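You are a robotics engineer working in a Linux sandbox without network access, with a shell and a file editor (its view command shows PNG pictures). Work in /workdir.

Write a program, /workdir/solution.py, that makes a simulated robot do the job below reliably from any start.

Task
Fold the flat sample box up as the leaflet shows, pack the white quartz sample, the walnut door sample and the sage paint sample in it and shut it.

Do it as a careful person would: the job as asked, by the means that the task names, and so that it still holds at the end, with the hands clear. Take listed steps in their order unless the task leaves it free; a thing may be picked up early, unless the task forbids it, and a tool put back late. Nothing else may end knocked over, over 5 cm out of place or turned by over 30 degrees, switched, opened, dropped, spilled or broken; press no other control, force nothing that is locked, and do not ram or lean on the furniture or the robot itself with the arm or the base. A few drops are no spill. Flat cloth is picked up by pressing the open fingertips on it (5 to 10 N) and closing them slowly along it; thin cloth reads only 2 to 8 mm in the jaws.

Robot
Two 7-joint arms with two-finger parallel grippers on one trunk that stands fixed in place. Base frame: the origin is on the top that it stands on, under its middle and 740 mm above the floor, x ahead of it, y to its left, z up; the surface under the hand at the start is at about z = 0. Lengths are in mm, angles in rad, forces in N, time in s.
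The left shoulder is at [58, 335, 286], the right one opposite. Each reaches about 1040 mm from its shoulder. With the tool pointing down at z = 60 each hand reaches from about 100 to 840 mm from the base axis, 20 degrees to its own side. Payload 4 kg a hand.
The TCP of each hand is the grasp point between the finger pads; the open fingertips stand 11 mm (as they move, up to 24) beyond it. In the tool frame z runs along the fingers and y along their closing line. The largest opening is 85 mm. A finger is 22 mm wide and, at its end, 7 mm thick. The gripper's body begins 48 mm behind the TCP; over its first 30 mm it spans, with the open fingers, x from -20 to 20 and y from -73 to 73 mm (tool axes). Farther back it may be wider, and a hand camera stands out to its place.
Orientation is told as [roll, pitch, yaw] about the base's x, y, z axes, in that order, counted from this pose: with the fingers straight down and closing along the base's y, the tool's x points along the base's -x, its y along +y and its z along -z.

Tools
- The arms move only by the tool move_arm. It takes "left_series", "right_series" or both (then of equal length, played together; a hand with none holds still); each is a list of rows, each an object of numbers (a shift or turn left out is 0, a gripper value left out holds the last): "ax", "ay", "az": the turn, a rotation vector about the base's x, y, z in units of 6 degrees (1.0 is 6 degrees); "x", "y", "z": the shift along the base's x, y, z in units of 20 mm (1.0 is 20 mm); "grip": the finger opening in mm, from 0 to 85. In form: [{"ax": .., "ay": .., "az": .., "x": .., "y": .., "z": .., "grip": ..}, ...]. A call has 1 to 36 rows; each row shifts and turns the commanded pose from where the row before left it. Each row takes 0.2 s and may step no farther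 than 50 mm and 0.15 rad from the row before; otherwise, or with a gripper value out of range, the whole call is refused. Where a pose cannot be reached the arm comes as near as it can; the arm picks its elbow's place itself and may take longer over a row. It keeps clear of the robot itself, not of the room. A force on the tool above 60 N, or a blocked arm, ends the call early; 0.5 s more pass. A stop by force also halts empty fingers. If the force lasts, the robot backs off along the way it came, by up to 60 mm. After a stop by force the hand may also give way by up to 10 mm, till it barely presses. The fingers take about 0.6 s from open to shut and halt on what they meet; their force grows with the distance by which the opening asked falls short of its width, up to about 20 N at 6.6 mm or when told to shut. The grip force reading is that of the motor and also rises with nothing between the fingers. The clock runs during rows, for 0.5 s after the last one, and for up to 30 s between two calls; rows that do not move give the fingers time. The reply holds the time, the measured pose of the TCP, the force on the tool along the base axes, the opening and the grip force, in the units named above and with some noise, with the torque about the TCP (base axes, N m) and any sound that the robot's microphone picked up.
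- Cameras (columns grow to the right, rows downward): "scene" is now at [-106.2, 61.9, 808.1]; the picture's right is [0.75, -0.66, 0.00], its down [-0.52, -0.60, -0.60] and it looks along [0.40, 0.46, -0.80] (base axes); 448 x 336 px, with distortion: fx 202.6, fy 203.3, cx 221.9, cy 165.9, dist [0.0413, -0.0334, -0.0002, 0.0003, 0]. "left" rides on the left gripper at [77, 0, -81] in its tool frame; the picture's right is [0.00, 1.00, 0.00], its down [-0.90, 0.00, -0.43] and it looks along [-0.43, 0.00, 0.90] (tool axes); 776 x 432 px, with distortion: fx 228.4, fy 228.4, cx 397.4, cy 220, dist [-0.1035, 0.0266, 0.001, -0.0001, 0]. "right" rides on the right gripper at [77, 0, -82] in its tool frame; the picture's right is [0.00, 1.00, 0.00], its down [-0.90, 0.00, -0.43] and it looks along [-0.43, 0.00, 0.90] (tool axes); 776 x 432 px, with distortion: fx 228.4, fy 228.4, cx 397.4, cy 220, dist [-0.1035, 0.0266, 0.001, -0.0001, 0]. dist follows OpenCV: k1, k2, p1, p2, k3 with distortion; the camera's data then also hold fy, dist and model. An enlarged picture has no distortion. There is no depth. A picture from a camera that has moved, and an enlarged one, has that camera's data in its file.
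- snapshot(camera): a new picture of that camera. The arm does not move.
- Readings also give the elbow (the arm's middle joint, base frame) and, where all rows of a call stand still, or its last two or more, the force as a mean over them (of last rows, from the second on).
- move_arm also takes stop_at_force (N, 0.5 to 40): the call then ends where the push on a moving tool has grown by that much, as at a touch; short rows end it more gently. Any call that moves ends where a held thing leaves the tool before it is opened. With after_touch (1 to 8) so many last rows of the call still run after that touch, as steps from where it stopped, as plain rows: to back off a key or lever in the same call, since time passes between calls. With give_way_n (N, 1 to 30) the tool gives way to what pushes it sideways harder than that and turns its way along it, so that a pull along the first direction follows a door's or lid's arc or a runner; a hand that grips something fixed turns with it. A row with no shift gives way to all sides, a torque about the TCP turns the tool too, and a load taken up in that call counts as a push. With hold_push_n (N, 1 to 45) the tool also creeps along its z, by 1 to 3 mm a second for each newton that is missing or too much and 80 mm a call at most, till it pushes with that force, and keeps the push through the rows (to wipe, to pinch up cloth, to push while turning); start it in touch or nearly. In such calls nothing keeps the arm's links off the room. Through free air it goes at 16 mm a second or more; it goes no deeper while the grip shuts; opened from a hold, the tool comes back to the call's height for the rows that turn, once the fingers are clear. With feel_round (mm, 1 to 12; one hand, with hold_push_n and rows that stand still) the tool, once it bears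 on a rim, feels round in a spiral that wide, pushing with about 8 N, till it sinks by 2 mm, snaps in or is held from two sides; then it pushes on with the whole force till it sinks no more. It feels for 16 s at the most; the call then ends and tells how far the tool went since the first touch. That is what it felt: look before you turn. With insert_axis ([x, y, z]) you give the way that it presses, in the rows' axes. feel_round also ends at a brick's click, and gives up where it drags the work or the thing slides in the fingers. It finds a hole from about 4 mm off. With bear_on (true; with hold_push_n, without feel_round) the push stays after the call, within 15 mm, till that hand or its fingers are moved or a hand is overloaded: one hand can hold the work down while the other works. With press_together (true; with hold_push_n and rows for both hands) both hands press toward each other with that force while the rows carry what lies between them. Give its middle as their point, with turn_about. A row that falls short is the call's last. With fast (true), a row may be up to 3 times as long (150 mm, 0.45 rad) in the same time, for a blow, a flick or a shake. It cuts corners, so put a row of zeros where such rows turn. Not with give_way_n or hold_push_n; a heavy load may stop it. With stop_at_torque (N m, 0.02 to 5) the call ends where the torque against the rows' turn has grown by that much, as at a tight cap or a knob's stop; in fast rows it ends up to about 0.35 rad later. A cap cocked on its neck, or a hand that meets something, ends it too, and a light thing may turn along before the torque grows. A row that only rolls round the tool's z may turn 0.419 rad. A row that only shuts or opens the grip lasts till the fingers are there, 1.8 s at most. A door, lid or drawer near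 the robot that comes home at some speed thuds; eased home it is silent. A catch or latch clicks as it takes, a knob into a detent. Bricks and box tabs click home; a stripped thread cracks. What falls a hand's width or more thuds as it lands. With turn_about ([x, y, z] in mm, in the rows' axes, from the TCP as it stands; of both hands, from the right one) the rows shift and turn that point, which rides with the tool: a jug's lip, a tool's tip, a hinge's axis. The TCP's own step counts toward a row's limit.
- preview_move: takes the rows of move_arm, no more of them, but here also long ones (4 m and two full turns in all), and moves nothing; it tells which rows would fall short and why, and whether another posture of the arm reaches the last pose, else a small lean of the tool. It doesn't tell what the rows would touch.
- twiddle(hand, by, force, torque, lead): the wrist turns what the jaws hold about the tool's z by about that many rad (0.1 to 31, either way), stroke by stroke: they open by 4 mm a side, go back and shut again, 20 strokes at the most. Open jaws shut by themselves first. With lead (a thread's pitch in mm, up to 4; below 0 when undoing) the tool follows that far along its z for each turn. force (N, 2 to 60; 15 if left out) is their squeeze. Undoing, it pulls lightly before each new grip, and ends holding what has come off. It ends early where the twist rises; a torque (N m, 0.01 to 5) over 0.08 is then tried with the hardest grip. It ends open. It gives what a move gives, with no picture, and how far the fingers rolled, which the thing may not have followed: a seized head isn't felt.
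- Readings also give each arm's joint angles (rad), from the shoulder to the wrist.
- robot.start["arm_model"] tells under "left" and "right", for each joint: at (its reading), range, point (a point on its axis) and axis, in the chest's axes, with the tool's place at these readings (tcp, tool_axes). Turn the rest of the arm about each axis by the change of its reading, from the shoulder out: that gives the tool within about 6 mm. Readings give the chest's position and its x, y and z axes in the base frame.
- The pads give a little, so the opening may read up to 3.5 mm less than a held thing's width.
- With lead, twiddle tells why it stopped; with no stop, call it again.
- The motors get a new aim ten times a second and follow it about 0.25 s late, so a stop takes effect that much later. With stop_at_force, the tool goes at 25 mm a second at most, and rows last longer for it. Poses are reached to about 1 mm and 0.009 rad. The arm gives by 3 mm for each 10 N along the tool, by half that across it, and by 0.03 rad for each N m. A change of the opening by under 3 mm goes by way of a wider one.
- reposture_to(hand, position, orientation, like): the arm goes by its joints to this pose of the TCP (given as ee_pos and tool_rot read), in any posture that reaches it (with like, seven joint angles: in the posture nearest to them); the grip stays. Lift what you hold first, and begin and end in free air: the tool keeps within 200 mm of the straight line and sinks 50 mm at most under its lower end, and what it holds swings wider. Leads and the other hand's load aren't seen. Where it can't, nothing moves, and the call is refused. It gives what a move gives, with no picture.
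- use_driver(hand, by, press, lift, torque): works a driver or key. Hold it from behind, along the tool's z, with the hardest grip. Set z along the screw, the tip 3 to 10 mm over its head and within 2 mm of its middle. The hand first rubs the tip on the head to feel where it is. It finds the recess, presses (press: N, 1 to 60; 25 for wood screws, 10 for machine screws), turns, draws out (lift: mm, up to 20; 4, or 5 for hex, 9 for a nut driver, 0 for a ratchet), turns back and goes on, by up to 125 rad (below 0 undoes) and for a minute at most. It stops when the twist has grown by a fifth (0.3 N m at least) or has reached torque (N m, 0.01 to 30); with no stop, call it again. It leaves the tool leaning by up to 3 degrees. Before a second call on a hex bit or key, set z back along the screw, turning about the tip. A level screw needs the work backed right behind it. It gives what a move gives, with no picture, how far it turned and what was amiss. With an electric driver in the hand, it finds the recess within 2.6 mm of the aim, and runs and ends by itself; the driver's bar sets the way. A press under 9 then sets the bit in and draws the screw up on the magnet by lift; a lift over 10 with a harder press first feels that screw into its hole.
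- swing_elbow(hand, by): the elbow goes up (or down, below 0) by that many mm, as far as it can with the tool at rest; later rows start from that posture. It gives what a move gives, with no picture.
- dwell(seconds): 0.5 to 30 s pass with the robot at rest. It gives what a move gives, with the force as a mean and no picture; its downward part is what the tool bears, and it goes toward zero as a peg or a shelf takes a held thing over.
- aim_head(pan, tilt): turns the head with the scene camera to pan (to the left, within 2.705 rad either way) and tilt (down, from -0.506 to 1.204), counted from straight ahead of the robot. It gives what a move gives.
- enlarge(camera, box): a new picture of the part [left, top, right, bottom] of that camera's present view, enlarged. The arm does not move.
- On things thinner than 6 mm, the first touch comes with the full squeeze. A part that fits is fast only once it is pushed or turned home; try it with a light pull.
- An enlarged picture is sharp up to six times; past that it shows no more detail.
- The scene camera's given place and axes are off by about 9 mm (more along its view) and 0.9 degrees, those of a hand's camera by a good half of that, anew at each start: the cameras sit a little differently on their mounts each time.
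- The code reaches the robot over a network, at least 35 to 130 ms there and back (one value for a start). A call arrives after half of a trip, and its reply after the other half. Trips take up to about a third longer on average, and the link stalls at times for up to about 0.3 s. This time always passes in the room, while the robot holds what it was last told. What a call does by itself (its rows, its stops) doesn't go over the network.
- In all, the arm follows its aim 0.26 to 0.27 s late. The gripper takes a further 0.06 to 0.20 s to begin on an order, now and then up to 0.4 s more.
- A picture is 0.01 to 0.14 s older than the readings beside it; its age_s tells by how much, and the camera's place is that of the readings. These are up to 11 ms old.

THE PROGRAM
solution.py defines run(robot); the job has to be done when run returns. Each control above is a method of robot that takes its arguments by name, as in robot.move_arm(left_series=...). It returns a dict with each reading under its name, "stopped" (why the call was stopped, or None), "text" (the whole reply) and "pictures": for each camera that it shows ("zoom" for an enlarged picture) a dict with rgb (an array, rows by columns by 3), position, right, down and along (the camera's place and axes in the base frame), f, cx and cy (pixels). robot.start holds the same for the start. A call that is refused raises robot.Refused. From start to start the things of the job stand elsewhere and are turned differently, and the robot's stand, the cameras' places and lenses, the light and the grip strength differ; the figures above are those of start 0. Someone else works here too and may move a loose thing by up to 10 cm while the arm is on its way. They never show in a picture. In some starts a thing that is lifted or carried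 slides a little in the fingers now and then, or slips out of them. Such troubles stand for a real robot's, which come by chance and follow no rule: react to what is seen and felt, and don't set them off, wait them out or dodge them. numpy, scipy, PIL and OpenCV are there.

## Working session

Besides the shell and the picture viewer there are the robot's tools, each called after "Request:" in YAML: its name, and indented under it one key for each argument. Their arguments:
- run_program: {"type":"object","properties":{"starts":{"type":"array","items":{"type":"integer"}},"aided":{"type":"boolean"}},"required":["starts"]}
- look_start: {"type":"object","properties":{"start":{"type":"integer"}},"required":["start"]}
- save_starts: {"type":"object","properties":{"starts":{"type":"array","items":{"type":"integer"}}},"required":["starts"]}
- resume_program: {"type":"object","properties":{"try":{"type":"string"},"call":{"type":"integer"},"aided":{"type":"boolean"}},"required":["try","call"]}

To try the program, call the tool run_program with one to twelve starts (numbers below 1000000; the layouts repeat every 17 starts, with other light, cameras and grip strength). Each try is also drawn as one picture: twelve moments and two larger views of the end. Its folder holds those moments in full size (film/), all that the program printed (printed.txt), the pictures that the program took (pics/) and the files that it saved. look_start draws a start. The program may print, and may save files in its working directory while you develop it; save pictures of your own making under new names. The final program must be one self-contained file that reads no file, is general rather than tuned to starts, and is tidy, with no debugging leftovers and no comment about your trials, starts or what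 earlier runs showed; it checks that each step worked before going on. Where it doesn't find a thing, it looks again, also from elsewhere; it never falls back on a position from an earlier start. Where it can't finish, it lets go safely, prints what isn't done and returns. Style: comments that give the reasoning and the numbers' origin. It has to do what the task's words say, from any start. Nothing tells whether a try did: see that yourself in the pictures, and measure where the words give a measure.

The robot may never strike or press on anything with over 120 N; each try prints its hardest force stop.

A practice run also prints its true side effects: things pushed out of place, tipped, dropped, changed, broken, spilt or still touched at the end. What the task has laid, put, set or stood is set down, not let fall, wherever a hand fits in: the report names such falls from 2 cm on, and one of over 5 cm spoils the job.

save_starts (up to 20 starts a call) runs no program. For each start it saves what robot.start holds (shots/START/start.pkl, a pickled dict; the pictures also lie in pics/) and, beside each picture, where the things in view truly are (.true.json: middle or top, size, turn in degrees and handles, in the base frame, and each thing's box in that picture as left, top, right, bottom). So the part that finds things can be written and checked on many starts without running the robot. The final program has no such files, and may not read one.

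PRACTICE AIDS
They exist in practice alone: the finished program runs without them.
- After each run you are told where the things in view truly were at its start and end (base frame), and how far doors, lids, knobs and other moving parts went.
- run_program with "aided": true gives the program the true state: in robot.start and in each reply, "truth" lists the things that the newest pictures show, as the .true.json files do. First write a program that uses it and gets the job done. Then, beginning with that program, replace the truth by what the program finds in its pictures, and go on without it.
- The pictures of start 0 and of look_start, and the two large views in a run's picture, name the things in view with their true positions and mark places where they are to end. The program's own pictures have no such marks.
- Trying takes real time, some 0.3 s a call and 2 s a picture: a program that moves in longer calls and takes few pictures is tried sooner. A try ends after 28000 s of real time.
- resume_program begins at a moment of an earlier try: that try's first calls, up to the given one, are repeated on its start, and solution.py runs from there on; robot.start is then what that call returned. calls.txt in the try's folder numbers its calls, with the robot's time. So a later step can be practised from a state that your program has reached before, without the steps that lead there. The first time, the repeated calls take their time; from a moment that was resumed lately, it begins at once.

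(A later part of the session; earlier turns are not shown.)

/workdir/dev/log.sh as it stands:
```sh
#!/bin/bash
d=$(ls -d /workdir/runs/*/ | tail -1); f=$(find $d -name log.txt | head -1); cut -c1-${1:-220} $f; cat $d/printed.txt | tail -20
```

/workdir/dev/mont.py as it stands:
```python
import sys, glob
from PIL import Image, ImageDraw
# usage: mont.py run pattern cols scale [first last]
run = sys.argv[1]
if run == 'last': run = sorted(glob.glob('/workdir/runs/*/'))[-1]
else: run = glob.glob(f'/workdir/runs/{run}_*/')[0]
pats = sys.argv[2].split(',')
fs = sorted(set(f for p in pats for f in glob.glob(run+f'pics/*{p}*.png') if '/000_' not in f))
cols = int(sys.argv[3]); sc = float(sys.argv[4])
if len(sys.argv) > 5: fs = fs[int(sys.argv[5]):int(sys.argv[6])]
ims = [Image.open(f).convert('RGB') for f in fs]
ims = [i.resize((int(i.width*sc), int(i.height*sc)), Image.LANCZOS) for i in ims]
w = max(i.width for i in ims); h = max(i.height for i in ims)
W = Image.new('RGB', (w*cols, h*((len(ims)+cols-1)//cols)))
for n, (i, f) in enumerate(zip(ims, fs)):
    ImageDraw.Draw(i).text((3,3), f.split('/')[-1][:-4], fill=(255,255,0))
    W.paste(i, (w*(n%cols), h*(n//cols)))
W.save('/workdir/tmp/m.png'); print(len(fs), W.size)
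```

```bash
cd /workdir; dev/log.sh 260 | sed 's/w=0.0 gf=[0-9.]* //' | grep -v again;  python3 dev/mont.py last right,left 2 0.8 2 8
```

```text
repost l p=[ 60.4  51.3 120.4] e=[-0.5 -0.  -0.1] F=[-0.3  0.1  0.7] w=85.4 gf=0.0 oF=[0.2 0.4 0.8]  | box [0. 0. 2.] -174.0 0 
14.4 [2.323, 0.429, 0.733, 2.431, -1.206, -0.089, -2.215]
 l p=[62.4 50.4 50.5] e=[ 1.5 -0.9 15. ] F=[-0.  -0.2 -0.9] w=0.3 gf=18.8 oF=[1.  0.3 0. ] ['left hand out of reach, approached as far as the arm can: row 4 (row 4: the arm would meet'] | box [0. 0. 2.] -174.0 0 
[1.871, 0.62, 0.148, 2.475, -0.771, -0.45, -2.726]
touch l p=[61.  50.6 29.4] e=[ 0.2 -0.7 13.9] F=[-0.1 -0.1 -0.4] w=0.3 gf=19.0 oF=[ 0.2  0.6 -0.5]  | box [0. 0. 2.] -174.0 0 
bear l p=[60.9 51.1 28.3] e=[ 0.  -0.2 12.8] F=[ 3.1  1.1 12.4] w=0.3 gf=19.3 oF=[ 0.3  0.5 -0.8] ['left hand out of reach, approached as far as the arm can: row 2 (row 2: the arm would meet'] | box [0. 0. 2.] -174.0 0 
 r p=[-172.8 -302.2  257.8] e=[-142.8 -140.2  225.8] F=[ 0.3 -0.1  0. ] w=41.5 gf=0.3 oF=[ 6.6  0.2 32.3] ["stopped in row 1 (left hand): the arm was blocked (arm near the robot's body); the command"] | box [0. 0. 2.] -174.0 0 
touch r p=[ -31.9 -158.9   24. ] e=[-1.9  3.1  5. ] F=[0.3 0.7 0.9] oF=[ 7.7 -1.4 39.4] ['stopped in row 12 (right hand): touch; the'] | box [-1.   0.1  2. ] -174.0 0 
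edge r p=[ -32.4 -157.2   23.9] e=[ -2.4 -17.2   0.6] F=[0.9 0.6 0.7] oF=[ 7.8  0.6 39.4] ['stopped in row 4 (right hand): touch; the '] | box [-1.   0.1  2. ] -174.0 0 
lift r p=[ -29.4 -124.    62.5] e=[ 0.6 -0.5 -1.3] F=[-1.   0.2 -0.2] oF=[ 6.7  1.6 38.5]  | box [-1.9  1.2  2. ] -174.0 0 ls=6
released r p=[ -29.1 -163.    27.5] e=[ 0.9  0.5 -0.5] F=[-0.  -0.3  0.6] oF=[ 5.9  1.3 38.4]  | box [-1.9  1.2  2. ] -174.0 0 ls=6
145 r p=[-28.6 -73.3  51.4] e=[ 1.4 -3.1  2.9] F=[-1.8 -4.9  9.2] oF=[ 6.   2.7 38.6]  | box [-1.8  2.2  2. ] -175.0 0 lbe=-5 lfe=-5 ls=138
th155 r p=[-28.5 -70.   47.5] e=[ 1.5 -3.3  4.6] F=[-0.2 -4.2 15. ] oF=[ 6.5  2.  39.5]  | box [-1.8  2.2  1. ] -175.0 0 lbe=-24 lfe=-24 ls=145
   released r p=[ -30.  -122.1   55.3] e=[-0.   0.9 -1.5] F=[-0.9  0.4  0.4] oF=[ 5.8  2.3 39.6]  | box [-1.8  2.2  2. ] -175.0 0 lbe=-8 lfe=-8 ls=78
th165 r p=[-28.7 -65.6  40. ] e=[ 1.3 -1.4  3.2] F=[-1.  -4.5 12.6] oF=[ 6.4  1.7 39.1]  | box [-1.8  2.2  1. ] -175.0 0 lbe=-70 lfe=-70 ls=159
   released r p=[ -28.8 -114.5   59.3] e=[ 1.2  0.4 -0.5] F=[-0.4  0.  -0.1] oF=[ 5.3  2.4 38.5]  | box [-1.8  2.2  2. ] -175.0 0 lbe=-33 lfe=-33 ls=86
th172 r p=[-28.2 -66.3  38. ] e=[ 1.8 -3.2  5.7] F=[-1.8 -8.4 20.8] oF=[ 6.   2.2 38.1]  | box [-2.8  2.3  1. ] -175.0 0 lbe=-78 lfe=-78 ls=161
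   released r p=[ -29.4 -121.8   55.9] e=[ 0.6 -0.4 -1.6] F=[0.6 0.6 0.3] oF=[ 6.1  2.1 39.3]  | box [-2.8  2.3  2. ] -175.0 0 lbe=-38 lfe=-38 ls=91
th180 r p=[-28.8 -66.   37.1] e=[ 1.2 -3.5 10.1] F=[ -3.8 -10.9  40.5] oF=[ 6.3  1.9 38.4]  | box [-2.8  2.3  1. ] -175.0 0 lbe=-79 lfe=-79 ls=162
   released r p=[ -30.8 -114.7   59.1] e=[-0.8  0.2 -0.7] F=[ 0.3 -0.4  0.2] oF=[ 5.7  2.4 38.7]  | box [-2.8  2.3  2. ] -175.0 0 lbe=-42 lfe=-42 ls=94
th188 r p=[-31.1 -64.9  39.5] e=[-1.1 -2.2 17.8] F=[ 0.   0.1 12.3] oF=[1.7 0.5 3.4] ['stopped in row 6 (right hand): the force on the tool passed its limit at 64 N (the reading'] | box [-2.6  4.3  2. ] -175.0 0 lbe=-73 lfe=-73 ls=159
   released r p=[-30.9 -62.9  39.5] e=[ -0.9  57.7 -18.4] F=[-1.   1.3 12.7] oF=[0.7 0.  1.4] ['stopped in row 3 (right hand): the force on the tool passed its limit at 64 N (the reading'] | box [-2.4  6.3  2. ] -175.0 0 lbe=-73 lfe=-73 ls=159
   released r p=[ -30.  -116.    56.3] e=[ 0.  -1.1 -3.5] F=[ 1.3 -0.5  0.4] oF=[1.2 0.4 1.3]  | box [-4.   9.5  2. ] -176.0 0 lbe=-44 lfe=-44 ls=96
 r p=[-133.1 -125.4   99.1] e=[ 1.9 -0.4 -4.9] F=[-0.4  0.4  1. ] oF=[ 0.6 -0.3  0.9]  | box [-4.   9.5  2. ] -176.0 0 lbe=-44 lfe=-44 ls=96
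 r p=[-124.8 -121.2   43.8] e=[ 2.2 -1.  -4.2] F=[0.7 0.5 0.2] oF=[ 0.8 -0.3  1.1]  | box [-4.   9.5  2. ] -176.0 0 lbe=-44 lfe=-44 ls=96
ear60 r p=[-137.2  -87.5   45.2] e=[ -9.9 -24.6  -2.8] F=[-0.6  0.4 -0.5] oF=[ 0.2 -0.1  1.3] ['right hand out of reach, approached as far as the arm can: row 10 (row 10: joint 4 at its '] | box [-4.8 11.6  2. ] -177.0 0 lbe=-4 lfe=-44 ls=96
ear100 r p=[-107.4  -74.7   47.2] e=[ -8.9 -26.8  -0.8] F=[ 0.   0.3 -0.1] oF=[-0.2 -0.8  2.1]  | box [ 1.1 20.   2. ] -177.0 0 lbe=5 lfe=-44 ls=98
ear140 r p=[-81.4 -77.5  45. ] e=[-10.4 -25.5  -3. ] F=[ 0.2 -0.   0. ] oF=[1.6 0.2 1.1]  | box [ 4.5 23.7  2. ] -177.0 0 lbe=2 lfe=-44 ls=96
ear170 r p=[-65.1 -96.1  46. ] e=[-11.3 -25.8  -2. ] F=[0.5 0.  0.3] oF=[1.4 0.6 0.6]  | box [ 4.5 23.7  2. ] -177.0 0 lbe=2 lfe=-44 ls=96
ear185 r p=[ -59.2 -106.9   46.4] e=[ -9.5 -25.   -1.6] F=[ 0.4 -0.7 -0.1] oF=[0.4 0.1 1.2]  | box [ 4.5 23.7  2. ] -177.0 0 lbe=2 lfe=-44 ls=96
ear195 r p=[ -59.1 -113.    46.3] e=[-10.8 -24.9  -1.7] F=[-0.4 -0.5 -0.5] oF=[ 0.7 -0.3  1.2]  | box [ 4.5 23.7  2. ] -177.0 0 lbe=2 lfe=-44 ls=96
released r p=[-139.2  -91.1   46.7] e=[ -9.3 -24.9  -1.3] F=[-0.4 -0.2  0.2] oF=[0.4 0.4 1.4]  | box [ 4.5 23.7  2. ] -177.0 0 lbe=2 lfe=-44 ls=96
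 r p=[-180.3  -82.9  111.1] e=[-10.3 -22.9  -2.9] F=[ 0.8  0.7 -0.2] oF=[0.7 0.7 1.4]  | box [ 4.5 23.7  2. ] -177.0 0 lbe=2 lfe=-44 ls=96
5 (1240, 1035)
```

View /workdir/tmp/m.png

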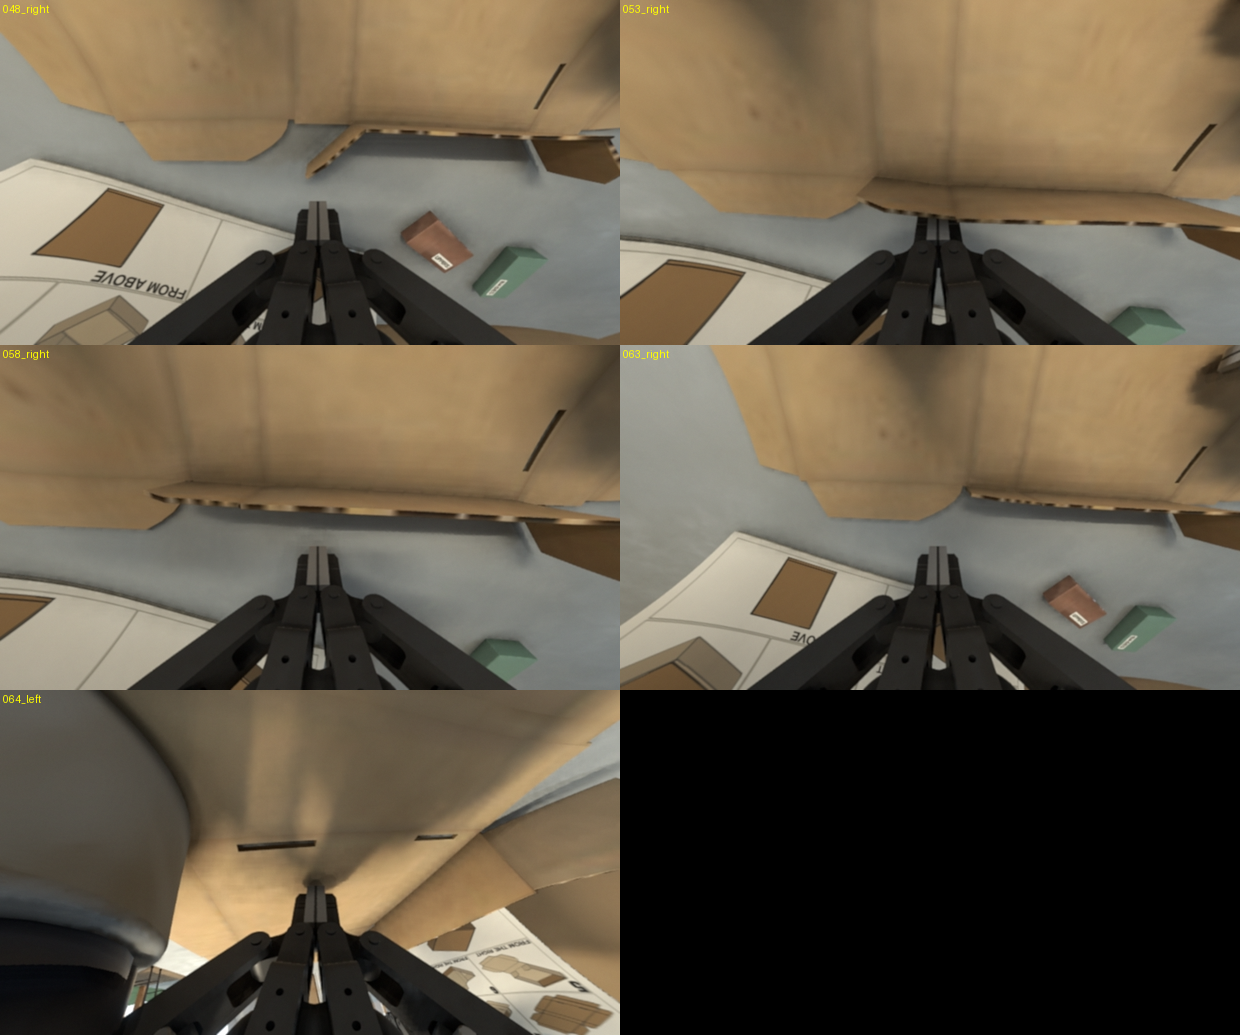

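```bash
cd /workdir && ls -la . dev runs | head -80 && cat dev/exp.py && cat dev/log.sh dev/mont.py dev/vis.py
```

```text
.:
total 44
drwxr-xr-x  8 agent agent 4096 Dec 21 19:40 .
drwxr-xr-x 22 root  root  4096 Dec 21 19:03 ..
drwxr-xr-x  2 agent agent 4096 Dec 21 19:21 dev
drwxr-xr-x  2 agent agent 4096 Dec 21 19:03 pics
drwxr-xr-x 15 agent agent 4096 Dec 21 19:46 runs
drwxr-xr-x 18 agent agent 4096 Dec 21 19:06 shots
-rw-r--r--  1 agent agent 7326 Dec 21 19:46 solution.py
drwxr-xr-x  3 agent agent 4096 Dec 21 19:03 start0
drwxr-xr-x  2 agent agent 4096 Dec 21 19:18 tmp

dev:
total 32
drwxr-xr-x 2 agent agent 4096 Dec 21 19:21 .
drwxr-xr-x 8 agent agent 4096 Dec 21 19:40 ..
-rw-r--r-- 1 agent agent  865 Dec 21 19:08 base.py
-rw-r--r-- 1 agent agent 4176 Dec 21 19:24 exp.py
-rwxr-xr-x 1 agent agent  141 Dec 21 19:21 log.sh
-rw-r--r-- 1 agent agent  944 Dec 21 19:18 mont.py
-rw-r--r-- 1 agent agent 1451 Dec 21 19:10 vis.py

runs:
total 60
drwxr-xr-x 15 agent agent 4096 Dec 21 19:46 .
drwxr-xr-x  8 agent agent 4096 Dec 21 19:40 ..
drwxr-xr-x  3 agent agent 4096 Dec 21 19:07 002_start3
drwxr-xr-x  4 agent agent 4096 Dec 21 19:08 003_start1
drwxr-xr-x  4 agent agent 4096 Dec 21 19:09 004_start11
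drwxr-xr-x  4 agent agent 4096 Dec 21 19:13 005_start16
drwxr-xr-x  4 agent agent 4096 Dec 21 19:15 006_start5
drwxr-xr-x  4 agent agent 4096 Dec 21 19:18 007_start5
drwxr-xr-x  4 agent agent 4096 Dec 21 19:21 008_start3
drwxr-xr-x  4 agent agent 4096 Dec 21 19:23 009_start3
drwxr-xr-x  4 agent agent 4096 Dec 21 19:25 010_start3
drwxr-xr-x  4 agent agent 4096 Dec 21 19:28 011_start3
drwxr-xr-x  4 agent agent 4096 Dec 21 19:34 012_start3
drwxr-xr-x  4 agent agent 4096 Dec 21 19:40 013_start3
drwxr-xr-x  4 agent agent 4096 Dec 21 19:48 014_start3
import numpy as np
from scipy.spatial.transform import Rotation as Rot
np.set_printoptions(suppress=True, precision=1, linewidth=200)
R0 = np.diag([-1.0, 1.0, -1.0])
Z = np.array([0,0,1.0])
def rot(axis, deg): return Rot.from_rotvec(np.asarray(axis,float)/np.linalg.norm(axis)*np.radians(deg)).as_matrix()
class X:
    def __init__(s, robot):
        s.rb = robot; s.r = robot.start; s.T = {}; s.upd(s.r)
        s.cmd = {h: s.pose(h) for h in ('left','right')}
        s.B = s.box() if 'flat sample box' in s.T else (np.zeros(3), np.array([1.,0,0]), np.array([0,1.,0]))
    def upd(s, r):
        s.r = r
        for t in r.get('truth') or []: s.T[t['name'].replace('flat sample box ','')] = t
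    def pose(s, h):
        return np.array(s.r[h+'_ee_pos'], float), Rot.from_euler('xyz', s.r[h+'_tool_rot']).as_matrix() @ R0
    def box(s):
        b = s.T['flat sample box']; y = np.radians(b['yaw']-90)
        u = np.array([np.cos(y), np.sin(y), 0]); v = np.array([-u[1], u[0], 0])
        return np.array([*b['centre'][:2], 0.0]), u, v
    def rows(s, h, way, step=40, astep=0.13):
        p0, A = s.cmd[h]; out = []
        for w in way:
            p1 = p0 if w[0] is None else np.array(w[0], float); B = A if w[1] is None else w[1]
            rv = Rot.from_matrix(B @ A.T).as_rotvec()
            n = max(1, int(np.ceil(max(np.linalg.norm(p1-p0)/step, np.linalg.norm(rv)/astep)-1e-6)))
            if len(w) > 3: n = max(n, w[3])
            d = (p1-p0)/n/20; a = np.degrees(rv)/n/6
            row = {k: float(x) for k, x in zip(('x','y','z','ax','ay','az'), (*d, *a))}
            if len(w) > 2 and w[2] is not None: row['grip'] = float(np.clip(w[2],0,85))
            out += [dict(row) for _ in range(n)]
            p0, A = p1, B
        s.cmd[h] = (p0, A)
        return out
    def go(s, h, way, step=40, astep=0.13, tag='', **kw):
        rows = s.rows(h, way, step, astep)
        for i in range(0, len(rows), 36):
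            s.upd(s.rb.move_arm(**{h+'_series': rows[i:i+36]}, **kw))
            if s.r['stopped']: break
        s.rep(h, tag)
        if s.r['stopped'] or 'hold_push_n' in kw: s.cmd[h] = s.pose(h)
    def rep(s, h, tag=''):
        p, R = s.pose(h); r = s.r
        extra = [l for l in r['text'].split('\n') if not any(l.startswith(k) for k in ('time_s','left_','right_','chest','head','left joints','right joints','hardest','stops'))]
        c,u,v = s.B; M = np.array([u,v,Z])
        print(f"{tag} {h[0]} p={M@(p-c)} e={M@(p-s.cmd[h][0])} F={M@r[h+'_ft_force']} w={r[h+'_grip_width']} gf={r[h+'_gripper_force']} oF={M@r[('left' if h=='right' else 'right')+'_ft_force']} {[e[:90].replace('the force on the tool changed by as much as was asked','touch') for e in extra] or ''} | {s.ang() if s.T else ''}")
    def snap(s, cam):
        r = s.rb.snapshot(camera=cam)
        for t in r.get('truth') or []: s.T[t['name'].replace('flat sample box ','')] = t
        return r
    def ang(s):
        b = s.T['flat sample box']; c,u,v = s.B
        return f"box {np.array([u,v,Z])@(b['centre']-c)} {b['yaw']} {b['tilt']} " + ' '.join(f"{''.join(w[0] for w in n.split()) if ' ' in n else n}={t['now']:.0f}" for n, t in sorted(s.T.items()) if 'now' in t and abs(t['now']) > 0.7)
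    def angles(s, tag=''):
        b = s.T['flat sample box']
        c,u,v = s.B
        print('   ', tag, 'box', np.array([u,v,Z])@(b['centre']-c), b['yaw'], b['tilt'], {n: t['now'] for n, t in s.T.items() if 'now' in t and abs(t['now']) > 0.5})
def toolR(zdir, ydir):
    z = np.array(zdir, float); z /= np.linalg.norm(z)
    y = np.array(ydir, float); y -= z*(y@z); y /= np.linalg.norm(y)
    return np.column_stack([np.cross(y, z), y, z])
def tipz(w): return 11 + np.sqrt(57.5**2-(37-(85-w)/2)**2) - 44
def finger_pose(anchor, out, phi, w, sgn=1, back=7.0):
    """TCP pose with the inner finger's back tip edge at anchor; the hand leans inward by phi (deg)."""
    f = np.radians(phi)
    y = out*np.cos(f) + Z*np.sin(f)
    z = out*np.sin(f) - Z*np.cos(f)
    p = anchor + y*(back + w/2) - z*tipz(w)
    return p, toolR(z, y*sgn), w
_LOG = open('log.txt', 'w')
_print = print
def print(*a):
    _print(*a, file=_LOG); _LOG.flush()
tip = lambda p,R: p - R[:,2]*24
#!/bin/bash
d=$(ls -d /workdir/runs/*/ | tail -1); f=$(find $d -name log.txt | head -1); cut -c1-${1:-220} $f; cat $d/printed.txt | tail -20
import sys, glob
from PIL import Image, ImageDraw
# usage: mont.py run pattern cols scale [first last]
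run = sys.argv[1]
if run == 'last': run = sorted(glob.glob('/workdir/runs/*/'))[-1]
else: run = glob.glob(f'/workdir/runs/{run}_*/')[0]
pats = sys.argv[2].split(',')
fs = sorted(set(f for p in pats for f in glob.glob(run+f'pics/*{p}*.png') if '/000_' not in f))
cols = int(sys.argv[3]); sc = float(sys.argv[4])
if len(sys.argv) > 5: fs = fs[int(sys.argv[5]):int(sys.argv[6])]
ims = [Image.open(f).convert('RGB') for f in fs]
ims = [i.resize((int(i.width*sc), int(i.height*sc)), Image.LANCZOS) for i in ims]
w = max(i.width for i in ims); h = max(i.height for i in ims)
W = Image.new('RGB', (w*cols, h*((len(ims)+cols-1)//cols)))
for n, (i, f) in enumerate(zip(ims, fs)):
    ImageDraw.Draw(i).text((3,3), f.split('/')[-1][:-4], fill=(255,255,0))
    W.paste(i, (w*(n%cols), h*(n//cols)))
W.save('/workdir/tmp/m.png'); print(len(fs), W.size)
import json, numpy as np, cv2
from PIL import Image
def load(path):
    c = json.load(open(path.replace('.png','.json')))
    c = {k:(np.array(v,float) if isinstance(v,list) else v) for k,v in c.items()}
    c['rgb'] = np.array(Image.open(path).convert('RGB'))
    return c
def project(c, P):
    d = np.asarray(P,float) - c['position']
    z = d@c['along']; z = np.where(z>1,z,np.nan)
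    x = d@c['right']/z; y = d@c['down']/z
    if 'dist' in c:
        k1,k2,p1,p2,k3 = c['dist']; r2 = x*x+y*y
        g = 1+k1*r2+k2*r2**2+k3*r2**3
        x,y = x*g+2*p1*x*y+p2*(r2+2*x*x), y*g+p1*(r2+2*y*y)+2*p2*x*y
    return np.stack([c['cx']+c['f']*x, c['cy']+c.get('fy',c['f'])*y],-1)
def topview(c, o, yaw, ur, vr, z=3, s=2.0):
    u = np.array([np.cos(yaw),np.sin(yaw),0]); v=np.array([-u[1],u[0],0])
    U,V = np.meshgrid(np.arange(ur[0],ur[1],1/s), np.arange(vr[1],vr[0],-1/s))
    P = np.array([o[0],o[1],z])+U[...,None]*u+V[...,None]*v
    m = np.nan_to_num(project(c,P),nan=-10).astype(np.float32)
    return cv2.remap(c['rgb'],m[...,0],m[...,1],cv2.INTER_CUBIC)
def grid(im,ur,vr,s,step=20):
    im=im.copy()
    for a in range(int(np.ceil(ur[0]/step))*step,ur[1],step):
        x=int((a-ur[0])*s); im[::4,x]=(0,0,255); cv2.putText(im,str(a),(x+1,10),0,0.33,(255,255,0))
    for a in range(int(np.ceil(vr[0]/step))*step+step,vr[1],step):
        y=int((vr[1]-a)*s); im[y,::4]=(0,0,255); cv2.putText(im,str(a),(1,y-1),0,0.33,(255,255,0))
    return im
```

View /workdir/start0/pics/000_scene.png

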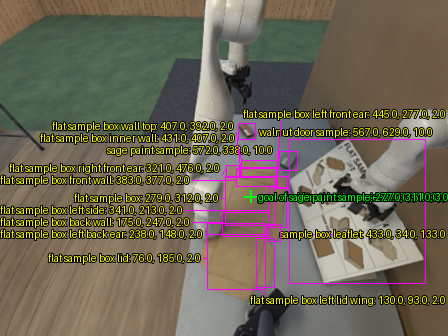

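```bash
cd /workdir && ls runs/*/pics | head -120; ls tmp; cat shots/0/pics/000_scene.true.json | head -c 5000
```

```text
runs/002_start3/pics:
000_left.json
000_left.png
000_right.json
000_right.png
000_scene.json
000_scene.png

runs/003_start1/pics:
000_left.json
000_left.png
000_right.json
000_right.png
000_scene.json
000_scene.png
001_zoom.json
001_zoom.png
002_zoom.json
002_zoom.png
003_zoom.json
003_zoom.png
004_zoom.json
004_zoom.png
005_zoom.json
005_zoom.png
006_zoom.json
006_zoom.png

runs/004_start11/pics:
000_left.json
000_left.png
000_right.json
000_right.png
000_scene.json
000_scene.png
003_left.json
003_left.png
004_zoom.json
004_zoom.png
007_left.json
007_left.png
008_zoom.json
008_zoom.png
012_right.json
012_right.png
013_zoom.json
013_zoom.png
014_scene.json
014_scene.png

runs/005_start16/pics:
000_left.json
000_left.png
000_right.json
000_right.png
000_scene.json
000_scene.png
002_left.json
002_left.png
011_left.json
011_left.png
013_left.json
013_left.png
015_left.json
015_left.png
016_scene.json
016_scene.png

runs/006_start5/pics:
000_left.json
000_left.png
000_right.json
000_right.png
000_scene.json
000_scene.png
002_left.json
002_left.png
012_zoom.json
012_zoom.png
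017_left.json
017_left.png
022_left.json
022_left.png
025_left.json
025_left.png
032_left.json
032_left.png

runs/007_start5/pics:
000_left.json
000_left.png
000_right.json
000_right.png
000_scene.json
000_scene.png
002_left.json
002_left.png
026_left.json
026_left.png
033_left.json
033_left.png
041_left.json
041_left.png
047_left.json
047_left.png

runs/008_start3/pics:
000_left.json
000_left.png
000_right.json
000_right.png
000_scene.json
000_scene.png
006_left.json
006_left.png
007_scene.json
007_scene.png
012_right.json
012_right.png
021_right.json
leaf.png
m.png
maps.png
scenes.png
top.png
{"time_s": 0.0, "things": [{"name": "flat sample box", "centre": [279.0, 312.0, 2.0], "size": [183.0, 193.0, 3.0], "yaw": 122.0, "tilt": 0, "foot_top_z": [0.0, 3.0], "box": [225, 176, 275, 225]}, {"name": "white quartz sample", "centre": [404.0, 691.0, 10.0], "size": [100.0, 48.0, 20.0], "yaw": 27.0, "tilt": 0, "foot_top_z": [0.0, 20.0]}, {"name": "flat sample box inside", "top": [277.0, 311.0, 3.0], "size": [156.0, 156.0], "yaw": 122.0}, {"name": "walnut door sample", "centre": [567.0, 629.0, 10.0], "size": [100.0, 48.0, 20.0], "yaw": -105.0, "tilt": 0, "foot_top_z": [0.0, 20.0], "box": [238, 123, 255, 139]}, {"name": "sage paint sample", "centre": [572.0, 338.0, 10.0], "size": [100.0, 48.0, 20.0], "yaw": -166.0, "tilt": 0, "foot_top_z": [0.0, 20.0], "box": [279, 151, 297, 170]}, {"name": "sample box leaflet", "centre": [433.0, 34.0, 133.0], "size": [420.0, 193.0, 265.0], "yaw": -127.0, "tilt": 0, "foot_top_z": [0.0, 265.0], "box": [289, 139, 425, 283]}, {"name": "flat sample box left back ear", "centre": [238.0, 148.0, 2.0], "handles": [[213.0, 145.0, 2.0]], "moves": "turns", "axis": [-0.53, 0.85, 0.0], "pivot": [262.0, 163.0, 2.0], "now": 0.0, "shut_open": [90.0, 0.0], "box": [267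, 224, 280, 241]}, {"name": "flat sample box left side", "centre": [341.0, 213.0, 2.0], "moves": "turns", "axis": [-0.85, -0.53, 0.0], "pivot": [327.0, 234.0, 2.0], "now": 0.0, "shut_open": [90.0, 0.0], "box": [269, 187, 286, 227]}, {"name": "flat sample box right front ear", "centre": [321.0, 476.0, 2.0], "handles": [[342.0, 484.0, 2.0]], "moves": "turns", "axis": [0.53, -0.85, 0.0], "pivot": [296.0, 461.0, 2.0], "now": -0.0, "shut_open": [90.0, 0.0], "box": [226, 165, 239, 177]}, {"name": "flat sample box left lid wing", "centre": [130.0, 93.0, 2.0], "handles": [[128.0, 74.0, 2.0]], "moves": "turns", "axis": [-0.85, -0.53, 0.0], "pivot": [122.0, 112.0, 2.0], "now": 0.0, "shut_open": [90.0, 0.0], "box": [256, 238, 274, 287]}, {"name": "flat sample box inner wall", "centre": [431.0, 407.0, 2.0], "handles": [[446.0, 416.0, 2.0]], "moves": "turns", "axis": [0.53, -0.85, 0.0], "pivot": [410.0, 394.0, 2.0], "now": 0.0, "shut_open": [90.0, 0.0], "box": [241, 160, 277, 176]}, {"name": "flat sample box left front ear", "centre": [445.0, 277.0, 2.0], "handles": [[459.0, 298.0, 2.0]], "moves": "turns", "axis": [0.53, -0.85, 0.0], "pivot": [420.0, 261.0, 2.0], "now": -0.0, "shut_open": [90.0, 0.0], "box": [276, 176, 287, 188]}, {"name": "flat sample box wall top", "centre": [407.0, 392.0, 2.0], "moves": "turns", "axis": [0.53, -0.85, 0.0], "pivot": [404.0, 390.0, 2.0], "now": -0.0, "shut_open": [90.0, 0.0], "box": [240, 167, 276, 177]}, {"name": "flat sample box front wall", "centre": [383.0, 377.0, 2.0], "moves": "turns", "axis": [0.53, -0.85, 0.0], "pivot": [361.0, 363.0, 2.0], "now": -0.0, "shut_open": [90.0, 0.0], "box": [236, 168, 277, 186]}, {"name": "flat sample box back wall", "centre": [175.0, 247.0, 2.0], "moves": "turns", "axis": [-0.53, 0.85, 0.0], "pivot": [197.0, 261.0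, 2.0], "now": -0.0, "shut_open": [90.0, 0.0], "box": [222, 212, 269, 236]}, {"name": "flat sample box lid", "centre": [76.0, 185.0, 2.0], "moves": "turns", "axis": [-0.53, 0.85, 0.0], "pivot": [154.0, 234.0, 2.0], "now": 0.0, "shut_open": [90.0, 0.0], "box": [207, 223, 265, 289]}]}
```

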